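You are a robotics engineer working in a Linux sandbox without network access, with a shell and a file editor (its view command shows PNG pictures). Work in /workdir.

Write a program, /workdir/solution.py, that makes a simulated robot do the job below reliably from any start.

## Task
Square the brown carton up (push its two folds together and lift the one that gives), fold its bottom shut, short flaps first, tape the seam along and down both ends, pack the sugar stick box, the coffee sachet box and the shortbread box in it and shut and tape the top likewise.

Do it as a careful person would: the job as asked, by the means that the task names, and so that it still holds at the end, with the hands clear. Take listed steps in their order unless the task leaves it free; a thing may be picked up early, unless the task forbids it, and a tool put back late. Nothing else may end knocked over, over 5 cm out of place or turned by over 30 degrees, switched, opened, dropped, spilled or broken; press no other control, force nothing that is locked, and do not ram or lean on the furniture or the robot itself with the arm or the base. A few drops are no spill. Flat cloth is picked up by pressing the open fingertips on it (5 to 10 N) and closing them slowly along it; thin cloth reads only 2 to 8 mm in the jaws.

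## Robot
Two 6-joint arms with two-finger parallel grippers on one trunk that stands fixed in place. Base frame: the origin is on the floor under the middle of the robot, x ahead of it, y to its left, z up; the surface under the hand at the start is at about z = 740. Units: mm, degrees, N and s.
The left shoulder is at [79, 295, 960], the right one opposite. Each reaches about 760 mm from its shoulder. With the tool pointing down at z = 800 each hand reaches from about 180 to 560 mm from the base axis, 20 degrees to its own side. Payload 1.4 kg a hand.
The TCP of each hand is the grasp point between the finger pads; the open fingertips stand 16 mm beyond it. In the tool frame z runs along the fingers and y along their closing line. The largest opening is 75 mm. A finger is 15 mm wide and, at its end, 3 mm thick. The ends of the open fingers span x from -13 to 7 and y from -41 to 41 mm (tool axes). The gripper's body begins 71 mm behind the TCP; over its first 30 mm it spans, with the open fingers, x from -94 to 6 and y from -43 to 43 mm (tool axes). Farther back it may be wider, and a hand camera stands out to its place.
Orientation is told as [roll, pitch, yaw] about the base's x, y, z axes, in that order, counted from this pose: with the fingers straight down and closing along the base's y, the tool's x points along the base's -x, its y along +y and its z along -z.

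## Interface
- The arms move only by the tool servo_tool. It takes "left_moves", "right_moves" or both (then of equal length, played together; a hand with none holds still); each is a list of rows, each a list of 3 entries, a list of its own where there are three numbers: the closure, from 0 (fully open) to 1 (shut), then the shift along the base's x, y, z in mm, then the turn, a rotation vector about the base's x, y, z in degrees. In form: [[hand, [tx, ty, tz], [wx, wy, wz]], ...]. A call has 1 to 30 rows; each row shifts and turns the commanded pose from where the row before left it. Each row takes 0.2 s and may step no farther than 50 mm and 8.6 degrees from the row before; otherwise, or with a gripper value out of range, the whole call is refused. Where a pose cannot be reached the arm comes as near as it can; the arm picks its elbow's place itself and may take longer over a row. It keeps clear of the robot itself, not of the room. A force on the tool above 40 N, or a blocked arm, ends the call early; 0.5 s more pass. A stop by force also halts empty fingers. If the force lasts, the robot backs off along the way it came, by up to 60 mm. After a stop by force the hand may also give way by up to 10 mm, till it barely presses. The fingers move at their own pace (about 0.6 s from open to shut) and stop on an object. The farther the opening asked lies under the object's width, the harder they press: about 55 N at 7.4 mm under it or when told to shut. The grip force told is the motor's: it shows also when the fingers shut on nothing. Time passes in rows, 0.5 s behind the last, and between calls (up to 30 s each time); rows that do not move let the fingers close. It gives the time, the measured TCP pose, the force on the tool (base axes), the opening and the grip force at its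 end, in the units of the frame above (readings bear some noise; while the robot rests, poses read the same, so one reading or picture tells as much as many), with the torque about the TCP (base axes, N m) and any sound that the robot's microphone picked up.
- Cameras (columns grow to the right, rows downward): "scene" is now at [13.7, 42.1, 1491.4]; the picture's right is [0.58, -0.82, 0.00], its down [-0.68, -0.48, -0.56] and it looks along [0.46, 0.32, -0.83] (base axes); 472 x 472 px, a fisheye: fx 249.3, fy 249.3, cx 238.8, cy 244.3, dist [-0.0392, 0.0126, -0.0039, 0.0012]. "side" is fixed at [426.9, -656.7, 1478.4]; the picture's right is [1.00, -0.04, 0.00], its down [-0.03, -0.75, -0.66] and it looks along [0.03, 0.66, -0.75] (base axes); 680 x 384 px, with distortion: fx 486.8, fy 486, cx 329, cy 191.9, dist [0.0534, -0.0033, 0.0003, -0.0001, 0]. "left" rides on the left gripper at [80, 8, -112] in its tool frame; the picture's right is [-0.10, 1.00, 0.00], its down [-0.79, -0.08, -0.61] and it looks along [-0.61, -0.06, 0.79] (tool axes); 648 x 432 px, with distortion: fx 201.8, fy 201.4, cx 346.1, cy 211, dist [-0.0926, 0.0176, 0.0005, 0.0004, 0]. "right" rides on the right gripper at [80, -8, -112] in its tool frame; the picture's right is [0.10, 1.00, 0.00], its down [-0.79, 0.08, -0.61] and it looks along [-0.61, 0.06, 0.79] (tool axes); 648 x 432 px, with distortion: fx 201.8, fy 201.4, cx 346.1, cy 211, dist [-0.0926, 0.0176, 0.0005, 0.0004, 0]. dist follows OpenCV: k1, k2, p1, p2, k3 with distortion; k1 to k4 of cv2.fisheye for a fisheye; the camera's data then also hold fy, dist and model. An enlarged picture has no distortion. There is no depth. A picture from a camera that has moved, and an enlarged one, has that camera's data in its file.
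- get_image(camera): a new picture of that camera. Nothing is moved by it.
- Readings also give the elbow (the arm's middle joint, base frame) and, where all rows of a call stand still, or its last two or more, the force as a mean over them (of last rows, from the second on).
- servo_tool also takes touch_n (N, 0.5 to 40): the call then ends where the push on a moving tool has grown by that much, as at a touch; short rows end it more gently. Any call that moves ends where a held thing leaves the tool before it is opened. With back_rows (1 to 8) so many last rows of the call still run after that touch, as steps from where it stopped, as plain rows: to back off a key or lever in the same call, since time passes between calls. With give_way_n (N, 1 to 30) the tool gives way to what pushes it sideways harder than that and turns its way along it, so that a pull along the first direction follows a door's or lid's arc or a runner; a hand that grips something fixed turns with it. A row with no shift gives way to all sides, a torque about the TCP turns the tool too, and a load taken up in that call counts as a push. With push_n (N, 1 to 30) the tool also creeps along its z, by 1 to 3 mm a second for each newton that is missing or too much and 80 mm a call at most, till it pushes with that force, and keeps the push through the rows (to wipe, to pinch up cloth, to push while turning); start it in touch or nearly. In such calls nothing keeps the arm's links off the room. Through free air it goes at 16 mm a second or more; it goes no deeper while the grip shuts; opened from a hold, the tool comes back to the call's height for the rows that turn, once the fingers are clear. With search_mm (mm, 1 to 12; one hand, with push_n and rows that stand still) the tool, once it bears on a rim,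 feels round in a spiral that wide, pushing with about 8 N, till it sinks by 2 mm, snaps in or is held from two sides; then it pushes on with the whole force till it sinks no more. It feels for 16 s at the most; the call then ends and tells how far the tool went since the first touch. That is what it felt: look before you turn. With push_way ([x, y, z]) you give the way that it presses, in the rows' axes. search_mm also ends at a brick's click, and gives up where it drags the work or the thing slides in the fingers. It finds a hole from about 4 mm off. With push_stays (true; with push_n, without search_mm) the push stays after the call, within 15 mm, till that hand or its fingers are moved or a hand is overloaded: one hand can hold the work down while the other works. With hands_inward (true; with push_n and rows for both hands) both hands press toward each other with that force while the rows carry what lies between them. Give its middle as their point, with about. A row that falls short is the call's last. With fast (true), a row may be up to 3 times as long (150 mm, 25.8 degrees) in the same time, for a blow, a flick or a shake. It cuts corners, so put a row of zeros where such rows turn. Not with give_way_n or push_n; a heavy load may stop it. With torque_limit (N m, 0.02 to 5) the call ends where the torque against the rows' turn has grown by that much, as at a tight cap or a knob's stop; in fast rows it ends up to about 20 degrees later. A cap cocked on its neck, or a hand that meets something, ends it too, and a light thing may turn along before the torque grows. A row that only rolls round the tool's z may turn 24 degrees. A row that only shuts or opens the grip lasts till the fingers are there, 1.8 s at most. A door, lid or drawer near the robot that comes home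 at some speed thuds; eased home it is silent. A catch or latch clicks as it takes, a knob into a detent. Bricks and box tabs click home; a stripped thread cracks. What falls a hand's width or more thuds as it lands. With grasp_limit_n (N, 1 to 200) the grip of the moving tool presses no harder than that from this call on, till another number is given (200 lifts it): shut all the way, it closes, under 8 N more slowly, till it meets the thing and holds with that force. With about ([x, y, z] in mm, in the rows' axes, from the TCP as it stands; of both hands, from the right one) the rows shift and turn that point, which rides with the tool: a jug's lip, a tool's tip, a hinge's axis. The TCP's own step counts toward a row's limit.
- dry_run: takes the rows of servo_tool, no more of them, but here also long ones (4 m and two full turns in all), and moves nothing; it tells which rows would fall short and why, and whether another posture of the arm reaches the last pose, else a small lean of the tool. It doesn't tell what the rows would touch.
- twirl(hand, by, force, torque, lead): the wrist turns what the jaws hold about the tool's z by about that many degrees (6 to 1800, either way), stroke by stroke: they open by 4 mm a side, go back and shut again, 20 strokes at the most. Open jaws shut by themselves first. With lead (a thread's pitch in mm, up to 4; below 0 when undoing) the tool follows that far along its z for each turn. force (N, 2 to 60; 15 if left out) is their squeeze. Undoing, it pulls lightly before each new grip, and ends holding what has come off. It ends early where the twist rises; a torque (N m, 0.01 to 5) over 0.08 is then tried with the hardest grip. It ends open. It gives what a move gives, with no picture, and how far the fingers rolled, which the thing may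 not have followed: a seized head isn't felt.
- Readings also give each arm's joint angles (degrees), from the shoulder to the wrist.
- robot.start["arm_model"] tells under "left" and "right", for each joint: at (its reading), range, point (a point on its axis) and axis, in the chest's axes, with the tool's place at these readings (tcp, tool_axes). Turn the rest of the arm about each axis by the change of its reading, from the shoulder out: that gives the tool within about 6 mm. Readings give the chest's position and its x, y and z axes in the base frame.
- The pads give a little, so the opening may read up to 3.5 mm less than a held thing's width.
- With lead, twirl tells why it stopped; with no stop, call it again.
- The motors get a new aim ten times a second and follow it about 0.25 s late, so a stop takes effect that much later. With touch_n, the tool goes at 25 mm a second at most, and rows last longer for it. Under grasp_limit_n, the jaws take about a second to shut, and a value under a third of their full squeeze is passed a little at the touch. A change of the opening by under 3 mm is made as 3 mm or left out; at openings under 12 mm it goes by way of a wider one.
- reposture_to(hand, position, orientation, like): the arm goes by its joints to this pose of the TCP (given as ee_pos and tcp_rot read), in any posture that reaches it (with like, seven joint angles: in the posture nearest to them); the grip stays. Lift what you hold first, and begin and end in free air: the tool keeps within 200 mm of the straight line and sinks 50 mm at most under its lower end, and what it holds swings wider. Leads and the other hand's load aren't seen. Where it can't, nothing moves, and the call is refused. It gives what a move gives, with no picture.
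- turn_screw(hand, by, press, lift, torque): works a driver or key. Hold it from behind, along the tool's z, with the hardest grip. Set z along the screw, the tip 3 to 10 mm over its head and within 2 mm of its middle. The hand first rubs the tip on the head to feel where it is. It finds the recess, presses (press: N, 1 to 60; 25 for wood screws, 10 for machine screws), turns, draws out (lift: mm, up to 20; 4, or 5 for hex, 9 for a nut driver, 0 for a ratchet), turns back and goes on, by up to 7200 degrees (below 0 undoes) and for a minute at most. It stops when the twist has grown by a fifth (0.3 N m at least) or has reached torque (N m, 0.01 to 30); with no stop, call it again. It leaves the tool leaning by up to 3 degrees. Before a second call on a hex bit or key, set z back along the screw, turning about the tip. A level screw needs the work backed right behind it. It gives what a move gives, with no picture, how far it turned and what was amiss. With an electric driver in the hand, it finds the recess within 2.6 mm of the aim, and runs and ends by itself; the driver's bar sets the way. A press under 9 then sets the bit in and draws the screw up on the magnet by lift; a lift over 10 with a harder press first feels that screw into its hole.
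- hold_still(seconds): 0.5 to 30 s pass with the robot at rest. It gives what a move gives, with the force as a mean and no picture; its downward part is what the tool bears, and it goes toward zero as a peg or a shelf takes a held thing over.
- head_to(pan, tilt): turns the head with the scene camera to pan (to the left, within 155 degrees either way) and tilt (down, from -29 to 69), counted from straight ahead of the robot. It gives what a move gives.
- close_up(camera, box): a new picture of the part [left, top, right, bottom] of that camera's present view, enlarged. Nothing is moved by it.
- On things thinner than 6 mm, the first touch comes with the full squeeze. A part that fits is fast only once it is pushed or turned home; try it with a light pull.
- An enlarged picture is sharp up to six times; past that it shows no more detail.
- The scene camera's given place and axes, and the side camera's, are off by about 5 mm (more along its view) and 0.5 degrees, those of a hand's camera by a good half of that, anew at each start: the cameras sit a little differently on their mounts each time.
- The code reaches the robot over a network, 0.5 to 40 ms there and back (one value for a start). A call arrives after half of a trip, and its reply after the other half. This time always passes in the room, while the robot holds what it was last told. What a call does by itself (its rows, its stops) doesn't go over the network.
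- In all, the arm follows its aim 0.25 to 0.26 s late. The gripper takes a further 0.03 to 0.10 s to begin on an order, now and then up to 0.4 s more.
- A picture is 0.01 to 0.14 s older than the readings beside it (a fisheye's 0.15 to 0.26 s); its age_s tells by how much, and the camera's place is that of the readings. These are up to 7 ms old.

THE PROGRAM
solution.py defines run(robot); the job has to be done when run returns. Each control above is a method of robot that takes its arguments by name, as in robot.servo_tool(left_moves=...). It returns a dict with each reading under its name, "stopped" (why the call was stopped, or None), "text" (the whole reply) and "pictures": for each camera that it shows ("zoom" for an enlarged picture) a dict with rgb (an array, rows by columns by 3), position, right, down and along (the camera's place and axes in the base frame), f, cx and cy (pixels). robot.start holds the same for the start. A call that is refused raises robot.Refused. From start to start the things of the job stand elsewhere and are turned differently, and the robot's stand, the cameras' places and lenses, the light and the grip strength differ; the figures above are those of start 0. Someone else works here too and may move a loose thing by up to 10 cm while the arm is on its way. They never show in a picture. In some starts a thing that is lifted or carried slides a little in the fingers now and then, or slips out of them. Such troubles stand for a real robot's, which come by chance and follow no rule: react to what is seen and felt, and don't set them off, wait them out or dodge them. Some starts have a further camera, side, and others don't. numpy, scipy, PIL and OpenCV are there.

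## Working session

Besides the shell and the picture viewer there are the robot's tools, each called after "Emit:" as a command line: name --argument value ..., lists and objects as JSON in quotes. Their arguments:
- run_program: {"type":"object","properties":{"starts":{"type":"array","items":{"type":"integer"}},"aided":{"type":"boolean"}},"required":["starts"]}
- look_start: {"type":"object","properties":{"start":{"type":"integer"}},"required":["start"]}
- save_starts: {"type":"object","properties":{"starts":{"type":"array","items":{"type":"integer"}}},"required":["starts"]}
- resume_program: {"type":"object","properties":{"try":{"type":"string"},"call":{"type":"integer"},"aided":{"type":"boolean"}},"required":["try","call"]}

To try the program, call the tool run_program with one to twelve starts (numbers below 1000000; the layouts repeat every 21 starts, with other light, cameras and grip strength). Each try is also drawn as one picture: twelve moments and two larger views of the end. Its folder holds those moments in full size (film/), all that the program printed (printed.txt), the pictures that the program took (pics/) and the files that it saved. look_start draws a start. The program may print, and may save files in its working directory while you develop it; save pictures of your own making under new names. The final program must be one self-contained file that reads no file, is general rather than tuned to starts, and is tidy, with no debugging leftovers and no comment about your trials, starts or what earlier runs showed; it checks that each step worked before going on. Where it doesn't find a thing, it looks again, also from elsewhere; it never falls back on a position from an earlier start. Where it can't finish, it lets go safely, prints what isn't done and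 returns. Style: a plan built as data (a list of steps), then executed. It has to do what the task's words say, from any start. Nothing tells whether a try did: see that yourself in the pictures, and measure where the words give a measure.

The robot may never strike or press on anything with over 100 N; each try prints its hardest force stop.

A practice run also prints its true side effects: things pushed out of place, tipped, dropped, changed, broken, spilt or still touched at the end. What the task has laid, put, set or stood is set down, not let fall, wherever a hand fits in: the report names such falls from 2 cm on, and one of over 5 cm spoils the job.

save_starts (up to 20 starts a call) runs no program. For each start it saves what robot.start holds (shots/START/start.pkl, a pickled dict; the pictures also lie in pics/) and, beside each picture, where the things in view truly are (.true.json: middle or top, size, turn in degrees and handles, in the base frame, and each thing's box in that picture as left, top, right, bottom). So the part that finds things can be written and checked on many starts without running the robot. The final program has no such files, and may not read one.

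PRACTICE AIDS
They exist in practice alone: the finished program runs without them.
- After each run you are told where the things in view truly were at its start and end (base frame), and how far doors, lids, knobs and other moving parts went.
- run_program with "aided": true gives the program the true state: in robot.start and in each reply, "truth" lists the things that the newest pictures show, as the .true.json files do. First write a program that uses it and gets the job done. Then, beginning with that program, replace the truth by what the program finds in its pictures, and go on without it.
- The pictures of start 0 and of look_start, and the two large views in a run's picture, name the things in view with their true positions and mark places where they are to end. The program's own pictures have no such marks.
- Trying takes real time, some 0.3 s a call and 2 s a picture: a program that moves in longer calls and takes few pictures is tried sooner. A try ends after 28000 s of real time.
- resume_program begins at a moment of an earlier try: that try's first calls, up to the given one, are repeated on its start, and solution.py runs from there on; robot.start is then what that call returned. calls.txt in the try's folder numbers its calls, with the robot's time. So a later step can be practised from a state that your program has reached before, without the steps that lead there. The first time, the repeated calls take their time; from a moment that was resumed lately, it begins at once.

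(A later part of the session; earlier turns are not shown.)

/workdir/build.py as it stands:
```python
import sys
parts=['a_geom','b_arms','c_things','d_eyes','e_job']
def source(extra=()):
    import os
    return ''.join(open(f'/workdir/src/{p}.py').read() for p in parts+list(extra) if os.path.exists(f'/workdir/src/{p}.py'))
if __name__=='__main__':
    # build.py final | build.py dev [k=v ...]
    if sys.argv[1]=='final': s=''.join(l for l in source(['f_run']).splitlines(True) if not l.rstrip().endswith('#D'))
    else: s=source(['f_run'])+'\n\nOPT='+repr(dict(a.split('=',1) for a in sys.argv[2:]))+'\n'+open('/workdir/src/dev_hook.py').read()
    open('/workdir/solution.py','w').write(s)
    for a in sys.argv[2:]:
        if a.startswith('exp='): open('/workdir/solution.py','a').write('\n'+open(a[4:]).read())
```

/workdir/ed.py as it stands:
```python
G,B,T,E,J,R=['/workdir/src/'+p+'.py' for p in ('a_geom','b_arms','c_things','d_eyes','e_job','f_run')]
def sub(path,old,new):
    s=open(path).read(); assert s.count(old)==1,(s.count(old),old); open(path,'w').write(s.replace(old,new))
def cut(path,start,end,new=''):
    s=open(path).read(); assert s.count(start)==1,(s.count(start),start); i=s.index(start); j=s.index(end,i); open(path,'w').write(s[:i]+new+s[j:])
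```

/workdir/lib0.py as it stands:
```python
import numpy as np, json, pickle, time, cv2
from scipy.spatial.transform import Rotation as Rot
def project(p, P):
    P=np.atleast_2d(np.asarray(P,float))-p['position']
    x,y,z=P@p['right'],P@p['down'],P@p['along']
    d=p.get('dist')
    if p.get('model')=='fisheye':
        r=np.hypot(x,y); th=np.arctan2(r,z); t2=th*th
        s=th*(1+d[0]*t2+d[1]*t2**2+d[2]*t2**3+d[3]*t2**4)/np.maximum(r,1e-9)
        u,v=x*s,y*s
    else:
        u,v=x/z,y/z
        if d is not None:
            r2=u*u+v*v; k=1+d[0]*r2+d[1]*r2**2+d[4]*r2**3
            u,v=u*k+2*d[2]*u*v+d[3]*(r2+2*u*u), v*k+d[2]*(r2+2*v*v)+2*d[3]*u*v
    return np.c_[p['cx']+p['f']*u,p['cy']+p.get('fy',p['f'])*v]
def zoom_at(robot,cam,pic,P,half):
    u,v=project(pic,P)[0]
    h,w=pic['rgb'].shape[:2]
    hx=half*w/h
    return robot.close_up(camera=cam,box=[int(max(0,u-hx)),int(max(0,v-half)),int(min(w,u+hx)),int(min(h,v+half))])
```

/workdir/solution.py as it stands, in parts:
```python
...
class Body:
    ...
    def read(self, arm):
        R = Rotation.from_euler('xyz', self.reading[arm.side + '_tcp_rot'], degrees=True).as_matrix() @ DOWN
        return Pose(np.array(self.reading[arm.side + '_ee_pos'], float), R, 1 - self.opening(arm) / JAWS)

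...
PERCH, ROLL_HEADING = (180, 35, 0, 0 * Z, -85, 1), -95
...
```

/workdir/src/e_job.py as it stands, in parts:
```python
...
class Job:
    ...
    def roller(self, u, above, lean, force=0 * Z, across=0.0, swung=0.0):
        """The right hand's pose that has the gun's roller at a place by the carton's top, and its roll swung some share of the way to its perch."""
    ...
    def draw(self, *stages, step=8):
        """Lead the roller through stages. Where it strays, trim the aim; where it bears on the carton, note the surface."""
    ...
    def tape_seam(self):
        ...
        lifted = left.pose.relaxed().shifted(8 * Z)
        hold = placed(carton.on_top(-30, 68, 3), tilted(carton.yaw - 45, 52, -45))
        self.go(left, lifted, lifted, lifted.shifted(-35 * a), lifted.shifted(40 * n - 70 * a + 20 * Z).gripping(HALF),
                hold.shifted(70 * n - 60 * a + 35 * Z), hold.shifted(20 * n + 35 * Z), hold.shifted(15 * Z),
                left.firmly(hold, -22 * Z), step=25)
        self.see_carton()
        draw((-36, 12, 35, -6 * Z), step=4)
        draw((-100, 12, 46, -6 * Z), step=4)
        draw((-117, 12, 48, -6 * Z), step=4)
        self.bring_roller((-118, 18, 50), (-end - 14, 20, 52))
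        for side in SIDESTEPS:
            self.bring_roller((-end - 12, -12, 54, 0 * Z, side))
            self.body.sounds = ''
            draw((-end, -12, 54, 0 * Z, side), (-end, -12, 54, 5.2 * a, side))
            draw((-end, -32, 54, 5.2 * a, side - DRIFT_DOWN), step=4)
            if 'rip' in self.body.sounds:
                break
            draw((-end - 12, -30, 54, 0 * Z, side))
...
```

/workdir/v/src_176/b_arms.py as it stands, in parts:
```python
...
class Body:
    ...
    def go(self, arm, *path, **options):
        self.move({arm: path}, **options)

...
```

Emit:
run_program --starts '[129,164,126]' --aided true

```text
start 129: the program ran to its end; ended at 729 s after 403 calls; force stops 0; side effects: none; picture: runs/177_start129/film.png
truly, at the start (base frame, mm): sugar stick box middle [438.0, 166.0, 758.0], turned 31.0 degrees; brown carton inside top [450.0, -15.0, 828.0], turned -90.0 degrees; coffee sachet box middle [497.0, 315.0, 760.0], turned 73.0 degrees; shortbread box middle [648.0, 229.0, 757.0], turned 134.0 degrees; brown carton front bottom flap middle [401.0, -15.0, 742.0], turned to 0.0 degrees (shut 90.0, open 0.0); brown carton left bottom flap middle [405.0, 20.0, 749.0], turned to 0.0 degrees (shut 90.0, open 0.0); brown carton back bottom flap middle [401.0, -185.0, 752.0], turned to 0.0 degrees (shut 90.0, open 0.0); brown carton right bottom flap middle [405.0, -220.0, 745.0], turned to -0.0 degrees (shut 90.0, open 0.0); brown carton left wall middle [495.0, 20.0, 749.0], turned to 2.0 degrees (shut 90.0, open 0.0); brown carton back wall middle [495.0, -185.0, 752.0], turned to 178.0 degrees (shut 90.0, open 0.0); brown carton right wall middle [495.0, -220.0, 745.0], turned to 2.0 degrees (shut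 90.0, open 0.0); brown carton left top flap middle [585.0, 20.0, 749.0], turned to 0.0 degrees (shut 90.0, open 0.0); brown carton front top flap middle [589.0, -15.0, 742.0], turned to 0.0 degrees (shut 90.0, open 0.0); brown carton back top flap middle [589.0, -185.0, 752.0], turned to 0.0 degrees (shut 90.0, open 0.0); brown carton right top flap middle [585.0, -220.0, 745.0], turned to -0.0 degrees (shut 90.0, open 0.0)
truly, at the end (base frame, mm): brown carton middle [422.0, -174.0, 876.0], turned -34.0 degrees; sugar stick box middle [389.0, 197.0, 758.0], turned 0.0 degrees; brown carton inside top [470.0, -103.0, 921.0], turned -34.0 degrees; coffee sachet box middle [497.0, 315.0, 760.0], turned 73.0 degrees; shortbread box middle [589.0, 224.0, 757.0], turned 135.0 degrees; red tape gun middle [460.0, -423.0, 769.0], turned 56.0 degrees; brown carton front bottom flap middle [446.0, -139.0, 927.0], turned to 90.2 degrees (shut 90.0, open 0.0); brown carton front top flap middle [422.0, -174.0, 783.0], turned to 0.7 degrees (shut 90.0, open 0.0)
truly, parts that move: brown carton front bottom flap turns from 90 (shut) to 0 (open) degrees: 0 at the start, -1 to 90.3 on the way, 90.2 at the end; brown carton left bottom flap turns from 90 (shut) to 0 (open) degrees: 0 at the start, 0 to 140.5 on the way, 89.9 at the end; brown carton back bottom flap turns from 90 (shut) to 0 (open) degrees: 0 at the start, -2.8 to 90.3 on the way, 90.2 at the end; brown carton right bottom flap turns from 90 (shut) to 0 (open) degrees: -0 at the start, -0.6 to 100.8 on the way, 89.9 at the end; brown carton left wall turns from 90 (shut) to 0 (open) degrees: 2 at the start, 2 to 135 on the way, 89.4 at the end; brown carton back wall turns from 90 (shut) to 0 (open) degrees: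 178 at the start, 45 to 178 on the way, 90.6 at the end; brown carton right wall turns from 90 (shut) to 0 (open) degrees: 2 at the start, 2 to 135 on the way, 89.4 at the end; brown carton left top flap turns from 90 (shut) to 0 (open) degrees: 0 at the start, 0 to 0 on the way, 0 at the end
0 troubles | 16 #402 t=729 see that the bottom is taped: (471,- | stops 0

start 164: the program ran to its end; ended at 649 s after 355 calls; force stops 0; side effects: none; picture: runs/177_start164/film.png
truly, at the start (base frame, mm): brown carton middle [336.0, -73.0, 742.0], turned -89.0 degrees; sugar stick box middle [271.0, 160.0, 758.0], turned -99.0 degrees; brown carton inside top [291.0, -74.0, 828.0], turned -89.0 degrees; coffee sachet box middle [377.0, 213.0, 760.0], turned 115.0 degrees; shortbread box middle [530.0, 180.0, 757.0], turned -92.0 degrees; brown carton left wall middle [335.0, -38.0, 749.0], turned to 2.0 degrees (shut 90.0, open 0.0); brown carton left bottom flap middle [245.0, -40.0, 749.0], turned to 0.0 degrees (shut 90.0, open 0.0); brown carton front bottom flap middle [242.0, -75.0, 742.0], turned to 0.0 degrees (shut 90.0, open 0.0); brown carton left top flap middle [425.0, -37.0, 749.0], turned to 0.0 degrees (shut 90.0, open 0.0); brown carton front top flap middle [430.0, -72.0, 742.0], turned to 0.0 degrees (shut 90.0, open 0.0); brown carton back wall middle [338.0, -243.0, 752.0], turned to 178.0 degrees (shut 90.0, open 0.0); brown carton back bottom flap middle [245.0, -245.0, 752.0], turned to 0.0 degrees (shut 90.0, open 0.0); brown carton back top flap middle [432.0, -242.0, 752.0], turned to 0.0 degrees (shut 90.0, open 0.0); brown carton right wall middle [339.0, -278.0, 745.0], turned to 2.0 degrees (shut 90.0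, open 0.0); brown carton right bottom flap middle [249.0, -280.0, 745.0], turned to -0.0 degrees (shut 90.0, open 0.0); brown carton right top flap middle [429.0, -277.0, 745.0], turned to -0.0 degrees (shut 90.0, open 0.0)
truly, at the end (base frame, mm): brown carton middle [301.0, -227.0, 876.0], turned -52.0 degrees; sugar stick box middle [271.0, 160.0, 758.0], turned -99.0 degrees; brown carton inside top [369.0, -173.0, 921.0], turned -52.0 degrees; coffee sachet box middle [377.0, 213.0, 760.0], turned 115.0 degrees; shortbread box middle [530.0, 180.0, 757.0], turned -92.0 degrees; red tape gun middle [384.0, -497.0, 769.0], turned 46.0 degrees; brown carton right wall middle [446.0, -271.0, 876.0], turned to 87.8 degrees (shut 90.0, open 0.0); brown carton right bottom flap middle [421.0, -236.0, 923.0], turned to 89.9 degrees (shut 90.0, open 0.0); brown carton front bottom flap middle [334.0, -200.0, 927.0], turned to 90.1 degrees (shut 90.0, open 0.0); brown carton front top flap middle [301.0, -226.0, 783.0], turned to 1.1 degrees (shut 90.0, open 0.0); brown carton right top flap middle [446.0, -271.0, 787.0], turned to -0.0 degrees (shut 90.0, open 0.0); brown carton back bottom flap middle [407.0, -151.0, 927.0], turned to 90.2 degrees (shut 90.0, open 0.0); brown carton left bottom flap middle [321.0, -115.0, 923.0], turned to 89.9 degrees (shut 90.0, open 0.0)
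truly, parts that move: brown carton left wall turns from 90 (shut) to 0 (open) degrees: 2 at the start, 2 to 135 on the way, 87.8 at the end; brown carton left bottom flap turns from 90 (shut) to 0 (open) degrees: 0 at the start, 0 to 145.9 on the way, 89.9 at the end; brown carton front bottom flap turns from 90 (shut) to 0 (open) degrees: 0 at the start, -0.7 to 90.3 on the way, 90.1 at the end; brown carton left top flap turns from 90 (shut) to 0 (open) degrees: 0 at the start, 0 to 0 on the way, -0 at the end; brown carton front top flap turns from 90 (shut) to 0 (open) degrees: 0 at the start, -5.3 to 4 on the way, 1.1 at the end; brown carton back wall turns from 90 (shut) to 0 (open) degrees: 178 at the start, 45 to 178 on the way, 92.2 at the end; brown carton back bottom flap turns from 90 (shut) to 0 (open) degrees: 0 at the start, -3.3 to 90.3 on the way, 90.2 at the end; brown carton back top flap turns from 90 (shut) to 0 (open) degrees: 0 at the start, -0.7 to 8.7 on the way, 0.7 at the end
0 troubles | 16 #354 t=649 see that the bottom is taped: (371,- | stops 0

start 126: the program ran to its end; ended at 697 s after 386 calls; force stops 0; side effects: none; picture: runs/177_start126/film.png
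truly, at the start (base frame, mm): brown carton middle [418.0, -45.0, 742.0], turned -94.0 degrees; sugar stick box middle [376.0, 278.0, 758.0], turned -68.0 degrees; brown carton inside top [373.0, -42.0, 828.0], turned -94.0 degrees; coffee sachet box middle [395.0, 153.0, 760.0], turned -14.0 degrees; shortbread box middle [524.0, 367.0, 757.0], turned -8.0 degrees; brown carton left bottom flap middle [330.0, -4.0, 749.0], turned to 0.0 degrees (shut 90.0, open 0.0); brown carton front bottom flap middle [324.0, -39.0, 742.0], turned to 0.0 degrees (shut 90.0, open 0.0); brown carton left wall middle [420.0, -10.0, 749.0], turned to 2.0 degrees (shut 90.0, open 0.0); brown carton back bottom flap middle [313.0, -208.0, 752.0], turned to 0.0 degrees (shut 90.0, open 0.0); brown carton right bottom flap middle [315.0, -244.0, 745.0], turned to -0.0 degrees (shut 90.0, open 0.0); brown carton back wall middle [407.0, -214.0, 752.0], turned to 178.0 degrees (shut 90.0, open 0.0); brown carton left top flap middle [510.0, -15.0, 749.0], turned to 0.0 degrees (shut 90.0, open 0.0); brown carton right wall middle [405.0, -249.0, 745.0], turned to 2.0 degrees (shut 90.0, open 0.0); brown carton front top flap middle [511.0, -51.0, 742.0], turned to 0.0 degrees (shut 90.0, open 0.0); brown carton back top flap middle [500.0, -220.0, 752.0], turned to 0.0 degrees (shut 90.0, open 0.0); brown carton right top flap middle [494.0, -255.0, 745.0], turned to -0.0 degrees (shut 90.0, open 0.0)
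truly, at the end (base frame, mm): brown carton middle [392.0, -164.0, 876.0], turned -35.0 degrees; sugar stick box middle [376.0, 278.0, 758.0], turned -68.0 degrees; brown carton inside top [441.0, -92.0, 921.0], turned -35.0 degrees; coffee sachet box middle [487.0, 180.0, 760.0], turned -44.0 degrees; shortbread box middle [524.0, 367.0, 757.0], turned -8.0 degrees; red tape gun middle [463.0, -426.0, 769.0], turned 55.0 degrees; brown carton front bottom flap middle [416.0, -128.0, 927.0], turned to 90.2 degrees (shut 90.0, open 0.0); brown carton front top flap middle [393.0, -162.0, 783.0], turned to 1.8 degrees (shut 90.0, open 0.0)
truly, parts that move: brown carton left bottom flap turns from 90 (shut) to 0 (open) degrees: 0 at the start, 0 to 151.1 on the way, 91.8 at the end; brown carton front bottom flap turns from 90 (shut) to 0 (open) degrees: 0 at the start, -0.7 to 90.3 on the way, 90.2 at the end; brown carton left wall turns from 90 (shut) to 0 (open) degrees: 2 at the start, 2 to 135 on the way, 87.8 at the end; brown carton back bottom flap turns from 90 (shut) to 0 (open) degrees: 0 at the start, -2.7 to 90.3 on the way, 90.2 at the end; brown carton right bottom flap turns from 90 (shut) to 0 (open) degrees: -0 at the start, -0.1 to 93.4 on the way, 89.9 at the end; brown carton back wall turns from 90 (shut) to 0 (open) degrees: 178 at the start, 45 to 178 on the way, 92.2 at the end; brown carton left top flap turns from 90 (shut) to 0 (open) degrees: 0 at the start, 0 to 0.9 on the way, 0.6 at the end; brown carton right wall turns from 90 (shut) to 0 (open) degrees: 2 at the start, 2 to 135 on the way, 87.8 at the end
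0 troubles | 16 #385 t=697 see that the bottom is taped: (444,- | stops 0
```

```bash
cd /workdir && cp v/final_176.py solution.py; for f in runs/177_*/log.txt; do echo $f; grep " rol\[" $f | tail -13 | sed 's/l90 r90 f90 b90?*//; s/el\[[^]]*\]//; s/turn.*//; s/  */ /g' | cut -c1-140; grep "stop \|!!" $f; done; awk '$1>=385' runs/177_start129/track.txt | cut -c1-75 | head -14
```

```text
runs/177_start126/log.txt
 346 draw (440,-92) yaw -36 l92 r90 f90 b90 er[ 4. -3. -5.] rip rol[-138. -4. -28.] true[-137. 3. -30.] 
 348 draw (440,-92) yaw -36 l92 r90 f90 b90 er[1. 0. 2.] rip rol[-139. 1. -44.] true[-135. 8. -45.] 
 350 draw (442,-93) yaw -36 l92 r90 f90 b90 er[1. 0. 2.] rol[-140. -2. -68.] true[-136. 7. -70.] 
 352 draw (444,-94) yaw -35 l92 r90 f90 b90 er[ 2. -0. 1.] rol[-140. -11. -71.] true[-136. -3. -73.] 
 354 draw (444,-94) yaw -35 l92 r90 f90 b90 er[ 0. -1. 1.] rol[-139. 2. -69.] true[-136. 11. -72.] 
 356 tape_seam (444,-94) yaw -35 l92 r90 f90 b90 er[-2. 4. 4.] rol[-142. 7. -64.] true[-141. 14. -69.] 
 358 draw (444,-94) yaw -35 l92 r90 f90 b90 er[ 2. -4. -6.] rol[-166. -4. -75.] true[-163. 2. -82.] 
 360 draw (444,-94) yaw -35 l92 r90 f90 b90 er[-0. -1. -8.] rol[-171. 2. 14.] true[-171. 9. 8.] 
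 362 draw (444,-94) yaw -35 l92 r90 f90 b90 er[ -0. -1. -10.] rol[-169. 1. 16.] true[-168. 8. 10.] 
 364 tape_seam (444,-94) yaw -35 l92 r90 f90 b90 er[ -1. -2. -10.] rol[-170. 1. 17.] true[-169. 8. 11.] 
 366 tape_seam (444,-94) yaw -35 l92 r90 f90 b90 er[-1. -3. -6.] snap rol[-44. -7. 21.] true[-43. -3. 16.] 
 368 tape_seam (444,-94) yaw -35 l92 r90 f90 b90 er[-3. -3. -7.] rol[ 71. -40. 19.] true[ 74. -45. 13.] 
 370 tape_seam (444,-94) yaw -35 l92 r90 f90 b90 er[-4. -2. -8.] rol[167. -91. 17.] true[ 167. -100. 10.] 
runs/177_start129/log.txt
 363 draw (440,-84) yaw -35 er[-1. -1. -1.] rol[-152. 1. -44.] true[-160. -1. -45.] 
 365 draw (440,-84) yaw -35 er[ 4. -6. -4.] rip rol[-125. -7. -41.] true[-137. -10. -43.] 
 367 draw (440,-84) yaw -35 er[-1. 1. 3.] rol[-125. 6. -60.] true[-135. 4. -61.] 
 369 draw (441,-84) yaw -35 er[0. 1. 3.] rol[-125. 1. -85.] true[-136. -3. -86.] 
 371 draw (442,-84) yaw -34 er[1. 1. 2.] rol[-125. -9. -85.] true[-137. -12. -86.] 
 373 draw (442,-85) yaw -34 er[1. 1. 1.] rol[-125. 5. -85.] true[-135. 2. -86.] 
 375 tape_seam (446,-86) yaw -33 er[-3. 8. 9.] rol[-134. 14. -75.] true[-144. 13. -74.] 
 377 draw (446,-86) yaw -33 er[-0. -2. -4.] rol[-155. -1. -87.] true[-163. -3. -87.] 
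 379 draw (446,-86) yaw -33 er[ 0. -2. -7.] rol[-157. 3. 0.] true[-168. 3. 0.] 
 381 tape_seam (446,-86) yaw -33 er[-0. -3. -6.] rol[-158. 4. 3.] true[-170. 4. 2.] 
 383 tape_seam (471,-103) yaw -34 er[-1. -4. 2.] rol[-62. -5. 12.] true[-68. -5. 12.] 
 385 tape_seam (471,-103) yaw -34 er[-1. -3. 5.] snap rol[ 56. -36. 13.] true[ 52. -35. 11.] 
 387 tape_seam (471,-103) yaw -34 er[-4. -3. -6.] rol[149. -90. 2.] true[145. -92. -1.] 
runs/177_start164/log.txt
 315 draw (366,-171) yaw -54 er[ 0. -5. 1.] rol[-156. 1. -23.] true[-157. -4. -27.] 
 317 draw (366,-171) yaw -54 er[ 2. -8. -1.] rip rol[-132. -3. -20.] true[-138. -7. -26.] 
 319 draw (366,-171) yaw -54 er[ 0. -5. 3.] rip rol[-132. 1. -44.] true[-137. -3. -48.] 
 321 draw (367,-172) yaw -53 er[ 1. -5. 3.] rol[-133. -0. -64.] true[-137. -4. -70.] 
 323 draw (371,-175) yaw -52 er[ 2. -6. -1.] rol[-133. -7. -65.] true[-136. -12. -69.] 
 325 draw (371,-176) yaw -52 er[ 0. -5. 2.] rol[-132. 9. -65.] true[-136. 5. -69.] 
 327 tape_seam (371,-176) yaw -52 er[-2. -2. 3.] rol[-134. 8. -60.] true[-139. 5. -63.] 
 329 draw (371,-176) yaw -52 er[-1. -5. -5.] rol[-160. 3. -67.] true[-163. 0. -71.] 
 331 draw (371,-176) yaw -52 er[-1. -5. -6.] rol[-163. 5. 20.] true[-168. 3. 17.] 
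 333 tape_seam (371,-176) yaw -52 er[-1. -5. -6.] rol[-163. 6. 22.] true[-168. 3. 19.] 
 335 tape_seam (371,-176) yaw -52 er[-1. -5. -3.] snap rol[-38. -3. 25.] true[-41. -5. 24.] 
 337 tape_seam (371,-176) yaw -52 er[-4. -6. -8.] rol[ 78. -43. 20.] true[ 77. -50. 19.] 
 339 tape_seam (371,-176) yaw -52 er[ -5. -3. -12.] rol[170. -93. 16.] true[169. -99. 14.] 
385 servo tape_seam | (471,-103) yaw -34 l90 r90 f90 b90 | red[491,-173,109
386 close look<look<roller_str | (471,-103) yaw -34 l90 r90 f90 b90 | red[4
387 servo tape_seam | (471,-103) yaw -34 l90 r90 f90 b90 | red[538,-307,107
388 close look<look<roller_str | (471,-103) yaw -34 l90 r90 f90 b90 | red[5
389 servo travel<travel<rest_gun | (471,-103) yaw -34 l90 r90 f90 b90 | red
390 servo travel<travel<rest_gun | (471,-103) yaw -34 l90 r90 f90 b90 | red
391 servo leave_gun<rest_gun<clear_away | (471,-103) yaw -34 l90 r90 f90 b9
392 servo leave_gun<rest_gun<clear_away | (471,-103) yaw -34 l90 r90 f90 b9
393 servo travel<travel<park | (471,-103) yaw -34 l90 r90 f90 b90 | red[460
394 servo travel<travel<park | (471,-103) yaw -34 l90 r90 f90 b90 | red[460
395 close look<look<carton | (471,-103) yaw -34 l90 r90 f90 b90? | red[460,
396 close look<look<gun | (471,-103) yaw -34 l90 r90 f90 b90? | red[460,-42
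397 close look<look<carton | (471,-103) yaw -34 l90 r90 f90 b90? | red[460,
398 close look<look<bare_top | (471,-103) yaw -34 l90 r90 f90 b90? | red[46
```

```bash
cd /workdir && for f in runs/177_*/log.txt runs/175_start118/log.txt; do echo $f; grep "roller seen" $f;  grep " rol\[" $f | sed 's/l9[0-9] r90 f9[0-9] b9[0-9]?*//; s/el\[[^]]*\]//; s/turn.*//; s/yaw -[0-9]*//; s/  */ /g' | cut -c1-120 | awk '/true\[ *-1[56]/{c++} c<3' | tail -15; done
```

```text
runs/177_start126/log.txt
   see 295 roller seen-read [-9.8  1.5  5.7] turn [-0.1  2.2  2.7] err [-0.2 -0.6  1. ]
 311 draw (440,-90) er[ 2. 3. -1.] rol[125. 5. -52.] true[135. 1. -59.] 
 313 draw (440,-90) er[ 1. 3. -7.] rol[126. 6. -35.] true[135. 1. -41.] 
 315 draw (440,-90) er[ 1. 3. -1.] rip rol[125. 5. -5.] true[134. 0. -11.] 
 317 tape_seam (440,-90) er[-17. 15. -4.] rol[83. -2. 34.] true[89. -5. 30.] 
 319 draw (440,-91) er[-1. 1. -8.] rol[89. -6. 17.] true[92. -5. 15.] 
 321 draw (440,-91) er[-3. -0. -5.] rol[93. -1. 25.] true[96. -2. 24.] 
 323 draw (440,-91) er[-0. 0. -7.] rip rol[95. 1. 10.] true[100. 3. 11.] 
 325 draw (440,-91) er[-3. 3. -6.] rol[99. 2. 10.] true[102. 3. 11.] 
 327 draw (440,-91) er[ 5. -3. -6.] rip rol[84. 1. 10.] true[90. 2. 11.] 
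 329 draw (440,-91) er[ 5. -3. -7.] rip, rip rol[44. -2. 10.] true[48. -0. 10.] 
 334 draw (440,-92) er[ 2. -1. -9.] rip, rip, rip, rip rip rol[-48. -3. 8.] true[-45. 5. 11.] 
 336 draw (440,-92) er[ 2. -4. -9.] rip, rip rol[-106. -4. 8.] true[-105. 4. 9.] 
 338 draw (440,-92) er[ -2. -1. -17.] rip rol[-138. -3. -5.] true[-138. 5. -5.] 
 340 draw (440,-92) er[ 0. -2. -6.] rol[-152. 4. 5.] true[-150. 10. 1.] 
 342 draw (440,-92) er[ 0. -1. -4.] rol[-159. -0. 5.] true[-155. 7. 1.] 
runs/177_start129/log.txt
   see 314 roller seen-read [-3.1 -0.1  0.4] turn [0.9 1.6 3. ] err [-0.2  1.1  0.5]
 328 draw (441,-82) er[-2. 4. 6.] rol[132. 8. -48.] true[134. 1. -56.] 
 330 draw (441,-82) er[ 0. 5. -2.] rol[133. 8. -36.] true[135. 0. -45.] 
 332 draw (441,-82) er[-1. 1. -2.] rip rol[132. 2. -9.] true[136. -5. -20.] 
 334 tape_seam (441,-82) er[-17. 13. -13.] rip rol[88. -2. 22.] true[88. -8. 14.] 
 336 draw (441,-82) er[-4. -2. -8.] rol[96. -8. 16.] true[ 97. -10. 14.] 
 338 draw (441,-82) er[-5. -2. -4.] rol[100. -0. 26.] true[102. -1. 24.] 
 340 draw (441,-82) er[-1. -2. -6.] rol[105. 3. 11.] true[106. 4. 11.] 
 342 draw (441,-82) er[-4. 1. -5.] rol[107. 3. 11.] true[105. 3. 11.] 
 344 draw (441,-82) er[ 4. -4. -6.] rip rol[91. 2. 11.] true[92. -0. 11.] 
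 346 draw (441,-82) er[ 3. -4. -6.] rip, rip rol[50. -1. 10.] true[48. -1. 11.] 
 351 draw (440,-84) er[-0. -1. -7.] rip, rip, rip, rip rip rol[-44. 2. 8.] true[-51. 0. 10.] 
 353 draw (440,-84) er[ 1. -3. -6.] rip, rip, rip rol[-100. -0. 9.] true[-108. -2. 11.] 
 355 draw (440,-84) er[ -5. 0. -30.] rol[-134. -4. -20.] true[-143. -7. -21.] 
 357 draw (440,-84) er[-1. -2. -4.] rol[-144. 9. -10.] true[-152. 7. -10.] 
 359 draw (440,-84) er[-0. -0. -1.] rol[-151. 6. -8.] true[-159. 4. -9.] 
runs/177_start164/log.txt
   see 266 roller seen-read [-5.  -5.3  0.9] turn [-0.   2.3  1. ] err [0.6 2.4 0.9]
 280 draw (368,-169) er[ 0. -2. -7.] rol[130. 7. -34.] true[136. 3. -43.] 
 282 draw (368,-169) er[ 0. -2. -10.] rip rol[129. 6. -13.] true[135. 4. -21.] 
 284 tape_seam (368,-169) er[-16. 15. -7.] rip rol[86. -3. 39.] true[87. -5. 33.] 
 286 draw (368,-169) er[-5. -3. -7.] rol[94. -7. 23.] true[ 95. -10. 22.] 
 288 draw (368,-169) er[ -7. -3. -11.] rol[95. -3. 20.] true[96. -6. 18.] 
 290 draw (368,-169) er[ -6. -3. -10.] rol[99. 2. 25.] true[100. -2. 23.] 
 292 draw (368,-169) er[ -4. -3. -11.] rip rol[99. 3. 11.] true[101. 1. 11.] 
 294 draw (368,-169) er[ -6. -0. -10.] rol[103. 4. 11.] true[103. -0. 11.] 
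 296 draw (368,-169) er[ -2. -5. -10.] rip rol[85. 1. 11.] true[88. -2. 11.] 
 298 draw (368,-169) er[ -1. -6. -11.] rip, rip rol[50. 1. 11.] true[52. -2. 10.] 
 303 draw (366,-171) er[ -2. -7. -12.] rip, rip, rip, rip rol[-39. -1. 10.] true[-38. -5. 11.] 
 305 draw (366,-171) er[ -0. -7. -11.] rip, rip, rip, rip rol[-105. 6. 11.] true[-105. 3. 10.] 
 307 draw (366,-171) er[ -2. -0. -16.] rol[-137. 7. -0.] true[-138. 5. -2.] 
 309 draw (366,-171) er[-0. -5. -2.] rol[-147. 3. 17.] true[-150. -1. 13.] 
 311 draw (366,-171) er[ 1. -5. -2.] rol[-153. 2. 10.] true[-156. -2. 6.] 
runs/175_start118/log.txt
   see 268 roller seen-read [-8.3  0.5  0.5] turn [-1.3  2.2 -1. ] err [-2.  -1.9  0.5]
 286 draw (438,-86) er[ 2. 1. -5.] rip rol[124. 4. -34.] true[135. 5. -36.] 
 288 draw (438,-86) er[ 2. 1. -5.] rip rol[124. 5. -11.] true[135. 4. -13.] 
 290 tape_seam (438,-86) er[-16. 14. -2.] rol[82. -3. 40.] true[90. -3. 37.] 
 292 draw (438,-86) er[-0. -0. -8.] rol[89. -8. 18.] true[90. -8. 15.] 
 294 draw (438,-86) er[-2. -2. -3.] rol[93. -3. 27.] true[94. -1. 25.] 
 296 draw (438,-86) er[-2. -0. -2.] rol[91. -1. 26.] true[93. 0. 24.] 
 298 draw (438,-86) er[ 0. 1. -5.] rip rol[94. 2. 10.] true[98. 4. 11.] 
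 300 draw (438,-86) er[-2. 4. -3.] rol[98. 2. 10.] true[99. 8. 11.] 
 302 draw (438,-86) er[ 6. -2. -3.] rip rol[83. -0. 10.] true[88. 3. 11.] 
 304 draw (438,-86) er[ 6. -2. -3.] rip, rip rol[42. -2. 11.] true[46. 2. 10.] 
 309 draw (438,-88) er[ 2. -0. -4.] rip, rip, rip, rip rip rol[-53. -2. 10.] true[-47. 6. 10.] 
 311 draw (438,-88) er[ 2. -3. -5.] rip, rip rol[-110. -2. 10.] true[-101. 7. 10.] 
 313 draw (438,-88) er[ 4. -4. -5.] rip rol[-126. -0. 9.] true[-117. 9. 10.] 
 315 draw (438,-88) er[ 0. 1. -5.] rol[-167. 5. 16.] true[-160. 16. 15.] 
 317 draw (438,-88) er[-0. 3. -5.] rol[-165. 3. 16.] true[-158. 13. 16.] 
```

```bash
cd /workdir && python3 - <<'E'
from ed import *
sub(J, """        draw((-117, 12, 48, -6 * Z), step=4)
""", """        # here the roller may run off the edge, so it tells nothing of the surface
        self.go(self.right, self.roller(-117, 12, 48, -6 * Z), step=4)
""")
E
python3 build.py dev v=tape_seam upto=17 retry=0 look=1
```

```text
(no output)
```

Emit:
run_program --starts '[129,164,126]' --aided true

```text
start 129: the program ran to its end; ended at 748 s after 416 calls; force stops 0; side effects: none; picture: runs/178_start129/film.png
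truly, at the start (base frame, mm): sugar stick box middle [438.0, 166.0, 758.0], turned 31.0 degrees; brown carton inside top [450.0, -15.0, 828.0], turned -90.0 degrees; coffee sachet box middle [497.0, 315.0, 760.0], turned 73.0 degrees; shortbread box middle [648.0, 229.0, 757.0], turned 134.0 degrees; brown carton front bottom flap middle [401.0, -15.0, 742.0], turned to 0.0 degrees (shut 90.0, open 0.0); brown carton left bottom flap middle [405.0, 20.0, 749.0], turned to 0.0 degrees (shut 90.0, open 0.0); brown carton back bottom flap middle [401.0, -185.0, 752.0], turned to 0.0 degrees (shut 90.0, open 0.0); brown carton right bottom flap middle [405.0, -220.0, 745.0], turned to -0.0 degrees (shut 90.0, open 0.0); brown carton left wall middle [495.0, 20.0, 749.0], turned to 2.0 degrees (shut 90.0, open 0.0); brown carton back wall middle [495.0, -185.0, 752.0], turned to 178.0 degrees (shut 90.0, open 0.0); brown carton right wall middle [495.0, -220.0, 745.0], turned to 2.0 degrees (shut 90.0, open 0.0); brown carton left top flap middle [585.0, 20.0, 749.0], turned to 0.0 degrees (shut 90.0, open 0.0); brown carton front top flap middle [589.0, -15.0, 742.0], turned to 0.0 degrees (shut 90.0, open 0.0); brown carton back top flap middle [589.0, -185.0, 752.0], turned to 0.0 degrees (shut 90.0, open 0.0); brown carton right top flap middle [585.0, -220.0, 745.0], turned to -0.0 degrees (shut 90.0, open 0.0)
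truly, at the end (base frame, mm): brown carton middle [384.0, -158.0, 876.0], turned -35.0 degrees; sugar stick box middle [390.0, 197.0, 758.0], turned 0.0 degrees; brown carton inside top [434.0, -86.0, 921.0], turned -35.0 degrees; coffee sachet box middle [497.0, 315.0, 760.0], turned 73.0 degrees; shortbread box middle [590.0, 221.0, 757.0], turned -135.0 degrees; red tape gun middle [457.0, -422.0, 769.0], turned 55.0 degrees; brown carton front bottom flap middle [409.0, -122.0, 927.0], turned to 90.2 degrees (shut 90.0, open 0.0); brown carton front top flap middle [385.0, -157.0, 783.0], turned to 1.5 degrees (shut 90.0, open 0.0)
truly, parts that move: brown carton front bottom flap turns from 90 (shut) to 0 (open) degrees: 0 at the start, -1 to 90.3 on the way, 90.2 at the end; brown carton left bottom flap turns from 90 (shut) to 0 (open) degrees: 0 at the start, 0 to 142.9 on the way, 89.9 at the end; brown carton back bottom flap turns from 90 (shut) to 0 (open) degrees: 0 at the start, -2.7 to 90.3 on the way, 90.2 at the end; brown carton right bottom flap turns from 90 (shut) to 0 (open) degrees: -0 at the start, -0.8 to 97.5 on the way, 89.9 at the end; brown carton left wall turns from 90 (shut) to 0 (open) degrees: 2 at the start, 2 to 135 on the way, 87.8 at the end; brown carton back wall turns from 90 (shut) to 0 (open) degrees: 178 at the start, 45 to 178 on the way, 92.2 at the end; brown carton right wall turns from 90 (shut) to 0 (open) degrees: 2 at the start, 2 to 135 on the way, 87.8 at the end; brown carton left top flap turns from 90 (shut) to 0 (open) degrees: 0 at the start, 0 to 0 on the way, 0 at the end
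0 troubles | 16 #415 t=748 see that the bottom is taped: (436,- | stops 0

start 164: the program ran to its end; ended at 647 s after 352 calls; force stops 0; side effects: none; picture: runs/178_start164/film.png
truly, at the start (base frame, mm): brown carton middle [336.0, -73.0, 742.0], turned -89.0 degrees; sugar stick box middle [271.0, 160.0, 758.0], turned -99.0 degrees; brown carton inside top [291.0, -74.0, 828.0], turned -89.0 degrees; coffee sachet box middle [377.0, 213.0, 760.0], turned 115.0 degrees; shortbread box middle [530.0, 180.0, 757.0], turned -92.0 degrees; brown carton left wall middle [335.0, -38.0, 749.0], turned to 2.0 degrees (shut 90.0, open 0.0); brown carton left bottom flap middle [245.0, -40.0, 749.0], turned to 0.0 degrees (shut 90.0, open 0.0); brown carton front bottom flap middle [242.0, -75.0, 742.0], turned to 0.0 degrees (shut 90.0, open 0.0); brown carton left top flap middle [425.0, -37.0, 749.0], turned to 0.0 degrees (shut 90.0, open 0.0); brown carton front top flap middle [430.0, -72.0, 742.0], turned to 0.0 degrees (shut 90.0, open 0.0); brown carton back wall middle [338.0, -243.0, 752.0], turned to 178.0 degrees (shut 90.0, open 0.0); brown carton back bottom flap middle [245.0, -245.0, 752.0], turned to 0.0 degrees (shut 90.0, open 0.0); brown carton back top flap middle [432.0, -242.0, 752.0], turned to 0.0 degrees (shut 90.0, open 0.0); brown carton right wall middle [339.0, -278.0, 745.0], turned to 2.0 degrees (shut 90.0, open 0.0); brown carton right bottom flap middle [249.0, -280.0, 745.0], turned to -0.0 degrees (shut 90.0, open 0.0); brown carton right top flap middle [429.0, -277.0, 745.0], turned to -0.0 degrees (shut 90.0, open 0.0)
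truly, at the end (base frame, mm): brown carton middle [292.0, -225.0, 876.0], turned -53.0 degrees; sugar stick box middle [271.0, 160.0, 758.0], turned -99.0 degrees; brown carton inside top [362.0, -173.0, 921.0], turned -53.0 degrees; coffee sachet box middle [377.0, 213.0, 760.0], turned 115.0 degrees; shortbread box middle [530.0, 180.0, 757.0], turned -92.0 degrees; red tape gun middle [386.0, -493.0, 769.0], turned 45.0 degrees; brown carton right wall middle [437.0, -273.0, 876.0], turned to 87.7 degrees (shut 90.0, open 0.0); brown carton right bottom flap middle [412.0, -238.0, 923.0], turned to 89.9 degrees (shut 90.0, open 0.0); brown carton front bottom flap middle [327.0, -199.0, 927.0], turned to 90.1 degrees (shut 90.0, open 0.0); brown carton front top flap middle [293.0, -224.0, 783.0], turned to 1.4 degrees (shut 90.0, open 0.0); brown carton right top flap middle [437.0, -274.0, 787.0], turned to -0.0 degrees (shut 90.0, open 0.0); brown carton back bottom flap middle [401.0, -152.0, 927.0], turned to 90.2 degrees (shut 90.0, open 0.0); brown carton left bottom flap middle [316.0, -113.0, 923.0], turned to 89.9 degrees (shut 90.0, open 0.0)
truly, parts that move: brown carton left wall turns from 90 (shut) to 0 (open) degrees: 2 at the start, 2 to 135 on the way, 87.7 at the end; brown carton left bottom flap turns from 90 (shut) to 0 (open) degrees: 0 at the start, 0 to 145.5 on the way, 89.9 at the end; brown carton front bottom flap turns from 90 (shut) to 0 (open) degrees: 0 at the start, -0.6 to 90.3 on the way, 90.1 at the end; brown carton left top flap turns from 90 (shut) to 0 (open) degrees: 0 at the start, 0 to 0 on the way, -0 at the end; brown carton front top flap turns from 90 (shut) to 0 (open) degrees: 0 at the start, -5.8 to 4.6 on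 the way, 1.4 at the end; brown carton back wall turns from 90 (shut) to 0 (open) degrees: 178 at the start, 45 to 178 on the way, 92.3 at the end; brown carton back bottom flap turns from 90 (shut) to 0 (open) degrees: 0 at the start, -3.1 to 90.3 on the way, 90.2 at the end; brown carton back top flap turns from 90 (shut) to 0 (open) degrees: 0 at the start, -0.4 to 8.1 on the way, 2 at the end
0 troubles | 16 #351 t=647 see that the bottom is taped: (364,- | stops 0

start 126: the program ran to its end; ended at 348 s after 188 calls; force stops 0; side effects: none; picture: runs/178_start126/film.png
truly, at the start (base frame, mm): brown carton middle [418.0, -45.0, 742.0], turned -94.0 degrees; sugar stick box middle [376.0, 278.0, 758.0], turned -68.0 degrees; brown carton inside top [373.0, -42.0, 828.0], turned -94.0 degrees; coffee sachet box middle [395.0, 153.0, 760.0], turned -14.0 degrees; shortbread box middle [524.0, 367.0, 757.0], turned -8.0 degrees; brown carton left bottom flap middle [330.0, -4.0, 749.0], turned to 0.0 degrees (shut 90.0, open 0.0); brown carton front bottom flap middle [324.0, -39.0, 742.0], turned to 0.0 degrees (shut 90.0, open 0.0); brown carton left wall middle [420.0, -10.0, 749.0], turned to 2.0 degrees (shut 90.0, open 0.0); brown carton back bottom flap middle [313.0, -208.0, 752.0], turned to 0.0 degrees (shut 90.0, open 0.0); brown carton right bottom flap middle [315.0, -244.0, 745.0], turned to -0.0 degrees (shut 90.0, open 0.0); brown carton back wall middle [407.0, -214.0, 752.0], turned to 178.0 degrees (shut 90.0, open 0.0); brown carton left top flap middle [510.0, -15.0, 749.0], turned to 0.0 degrees (shut 90.0, open 0.0); brown carton right wall middle [405.0, -249.0, 745.0], turned to 2.0 degrees (shut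 90.0, open 0.0); brown carton front top flap middle [511.0, -51.0, 742.0], turned to 0.0 degrees (shut 90.0, open 0.0); brown carton back top flap middle [500.0, -220.0, 752.0], turned to 0.0 degrees (shut 90.0, open 0.0); brown carton right top flap middle [494.0, -255.0, 745.0], turned to -0.0 degrees (shut 90.0, open 0.0)
truly, at the end (base frame, mm): brown carton middle [375.0, -140.0, 876.0], turned -42.0 degrees; sugar stick box middle [376.0, 278.0, 758.0], turned -68.0 degrees; brown carton inside top [433.0, -75.0, 921.0], turned -42.0 degrees; coffee sachet box middle [487.0, 181.0, 760.0], turned -44.0 degrees; shortbread box middle [524.0, 367.0, 757.0], turned -8.0 degrees; red tape gun middle [608.0, -448.0, 769.0], turned 8.0 degrees; brown carton right top flap middle [526.0, -158.0, 787.0], turned to -0.0 degrees (shut 90.0, open 0.0); brown carton right wall middle [526.0, -157.0, 876.0], turned to 87.9 degrees (shut 90.0, open 0.0); brown carton right bottom flap middle [526.0, -158.0, 966.0], turned to -0.0 degrees (shut 90.0, open 0.0); brown carton front top flap middle [376.0, -139.0, 783.0], turned to 1.4 degrees (shut 90.0, open 0.0); brown carton front bottom flap middle [375.0, -139.0, 970.0], turned to 0.2 degrees (shut 90.0, open 0.0)
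truly, parts that move: brown carton left bottom flap turns from 90 (shut) to 0 (open) degrees: 0 at the start, 0 to 0 on the way, 0 at the end; brown carton front bottom flap turns from 90 (shut) to 0 (open) degrees: 0 at the start, 0 to 0.2 on the way, 0.2 at the end; brown carton left wall turns from 90 (shut) to 0 (open) degrees: 2 at the start, 2 to 135 on the way, 87.9 at the end; brown carton back bottom flap turns from 90 (shut) to 0 (open) degrees: 0 at the start, -2.5 to 0.9 on the way, 0.9 at the end; brown carton right bottom flap turns from 90 (shut) to 0 (open) degrees: -0 at the start, -0 to -0 on the way, -0 at the end; brown carton back wall turns from 90 (shut) to 0 (open) degrees: 178 at the start, 45 to 178 on the way, 92.1 at the end; brown carton left top flap turns from 90 (shut) to 0 (open) degrees: 0 at the start, 0 to 0 on the way, -0 at the end; brown carton right wall turns from 90 (shut) to 0 (open) degrees: 2 at the start, 2 to 135 on the way, 87.9 at the end
1 troubles | FAILED lay the tape gun ready: the held thing has  | stops 1
```

```bash
cd /workdir && for f in runs/178_start129/log.txt runs/178_start164/log.txt; do echo $f; grep " rol\[" $f | sed 's/l9[0-9] r90 f9[0-9] b9[0-9]?*//; s/el\[[^]]*\]//; s/turn.*//; s/  */ /g' | cut -c1-120 | tail -18; grep "stop \|!!" $f; done; tail -3 runs/178_start126/log.txt | cut -c1-200
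python3 - <<'E'
from ed import *
s=open(J).read(); lines=[l for l in s.split('\n') if not (l.endswith('#D') and ('self.roller(*risen)' in l or 'way_back[2:-1]' in l or 'self.roller(*PERCH), step=28' in l))]
open(J,'w').write('\n'.join(lines))
E
python3 build.py final; diff v/final_176.py solution.py; cp solution.py v/final_179.py; rm -rf v/src_179; cp -r src v/src_179
```

```text
runs/178_start129/log.txt
 366 draw (432,-86) yaw -36 er[ 1. -3. -9.] rip, rip, rip, rip rip rol[-43. 3. 8.] true[-48. 2. 11.] 
 368 draw (432,-86) yaw -36 er[ 3. -3. -8.] rip, rip, rip rol[-100. 3. 9.] true[-107. 1. 10.] 
 370 tape_seam (432,-86) yaw -36 er[ -3. 2. -27.] rol[-137. -1. -17.] true[-146. -1. -18.] 
 372 draw (432,-86) yaw -36 er[ 0. -2. -4.] rol[-157. 4. 20.] true[-167. 2. 19.] 
 374 draw (432,-86) yaw -36 er[ 1. 1. -3.] rol[-155. 4. 18.] true[-167. 2. 17.] 
 376 draw (432,-86) yaw -36 er[ 1. 1. -4.] rol[-154. 1. 16.] true[-166. 0. 14.] 
 378 draw (432,-86) yaw -36 er[ 1. -1. -1.] rol[-152. 3. -14.] true[-161. 1. -15.] 
 380 draw (432,-86) yaw -36 er[ 7. -7. -5.] rol[-125. -8. -11.] true[-137. -11. -13.] 
 382 draw (436,-88) yaw -35 er[ 3. -2. 3.] rip rol[-125. 5. -32.] true[-136. 2. -33.] 
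 384 draw (436,-88) yaw -35 er[1. 2. 4.] rip rol[-126. 6. -55.] true[-136. 4. -56.] 
 386 tape_seam (436,-88) yaw -35 er[-1. 2. -3.] snap rol[-129. 3. -61.] true[-139. 1. -60.] 
 388 draw (436,-88) yaw -35 er[ 0. -3. -4.] rol[-155. -1. -62.] true[-162. -2. -62.] 
 390 draw (436,-88) yaw -35 er[ 0. -1. -7.] rol[-157. 5. 27.] true[-168. 3. 27.] 
 392 draw (436,-88) yaw -35 er[ 0. -1. -7.] rol[-156. 4. 30.] true[-169. 3. 30.] 
 394 tape_seam (436,-88) yaw -35 er[ 0. -1. -7.] rol[-157. 5. 32.] true[-167. 4. 31.] 
 396 tape_seam (436,-88) yaw -35 er[-2. -3. -5.] rol[-33. -6. 33.] true[-41. -5. 32.] 
 398 tape_seam (436,-88) yaw -35 er[-4. -2. -5.] rol[ 84. -39. 33.] true[ 78. -40. 30.] 
 400 tape_seam (436,-88) yaw -35 er[-5. -1. -7.] rol[179. -89. 31.] true[176. -92. 27.] 
runs/178_start164/log.txt
 299 draw (364,-172) yaw -54 er[ 2. -4. -9.] rip, rip rol[48. 1. 11.] true[49. -1. 11.] 
 304 draw (362,-174) yaw -54 er[ 2. -7. -10.] rip, rip, rip, rip rol[-37. 1. 10.] true[-38. -1. 11.] 
 306 draw (362,-174) yaw -54 er[ 0. -4. -8.] rip, rip, rip, rip rol[-108. 5. 11.] true[-109. 2. 10.] 
 308 tape_seam (362,-174) yaw -54 er[ -1. 2. -17.] rol[-136. 7. -2.] true[-139. 6. -5.] 
 310 draw (362,-174) yaw -54 er[ 3. -4. 1.] rol[-155. 9. 29.] true[-158. 6. 27.] 
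 312 draw (362,-174) yaw -54 er[ 4. -3. 2.] rol[-154. 5. 23.] true[-159. 2. 18.] 
 314 draw (362,-174) yaw -54 er[ 4. -2. 4.] rol[-156. 3. 21.] true[-162. -0. 17.] 
 316 draw (362,-174) yaw -54 er[ 2. -1. 4.] rol[-156. 2. -13.] true[-159. -1. -18.] 
 318 draw (362,-174) yaw -54 er[ 4. -5. 1.] rol[-131. -1. -9.] true[-136. -4. -13.] 
 320 draw (362,-174) yaw -54 er[ 3. -2. 6.] rip rol[-131. 2. -33.] true[-137. -0. -38.] 
 322 draw (364,-176) yaw -53 er[ 3. -2. 6.] rip rol[-132. 0. -53.] true[-136. -3. -57.] 
 324 tape_seam (364,-176) yaw -53 er[ 0. -0. 2.] snap rol[-133. 3. -54.] true[-141. -0. -58.] 
 326 draw (364,-176) yaw -53 er[ 1. -4. 1.] rol[-159. -0. -55.] true[-161. -2. -58.] 
 328 draw (364,-176) yaw -53 er[ 1. -3. 2.] rol[-163. 5. 33.] true[-169. 4. 30.] 
 330 tape_seam (364,-176) yaw -53 er[ 1. -2. 1.] rol[-163. 5. 33.] true[-170. 3. 30.] 
 332 tape_seam (364,-176) yaw -53 er[ 2. -2. 1.] rol[-36. -1. 35.] true[-39. -3. 33.] 
 334 tape_seam (364,-176) yaw -53 er[-1. -4. -4.] rol[ 82. -40. 29.] true[ 81. -44. 27.] 
 336 tape_seam (364,-176) yaw -53 er[-2. -2. -8.] rol[174. -89. 25.] true[175. -94. 22.] 
  stop 183 stopped in row 7 (right hand): the held thing left the tool; the commanded pose is now the measured one
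  !! 183 ['carry_gun:1825', 'move_gun:1868'] the held thing has left the fingers
FAILED lay the tape gun ready: the held thing has left the fingers | 183 (435,-77) yaw -41 
2102c2102,2103
<         draw((-117, 12, 48, -6 * Z), step=4)
---
>         # here the roller may run off the edge, so it tells nothing of the surface
>         self.go(self.right, self.roller(-117, 12, 48, -6 * Z), step=4)
2119c2120,2122
<         way_back = (-end - 30, -50, 35), (-end - 30, 35, 35), (-40, 35, 28, 0 * Z, -5, .3), (80, 35, 14, 0 * Z, -35, .75), PERCH
---
>         risen = -end - 30, 35, 35
>         self.bring_roller(risen)
>         way_back = risen, risen, (-40, 35, 28, 0 * Z, -5, .3), (80, 35, 14, 0 * Z, -35, .75), PERCH
```

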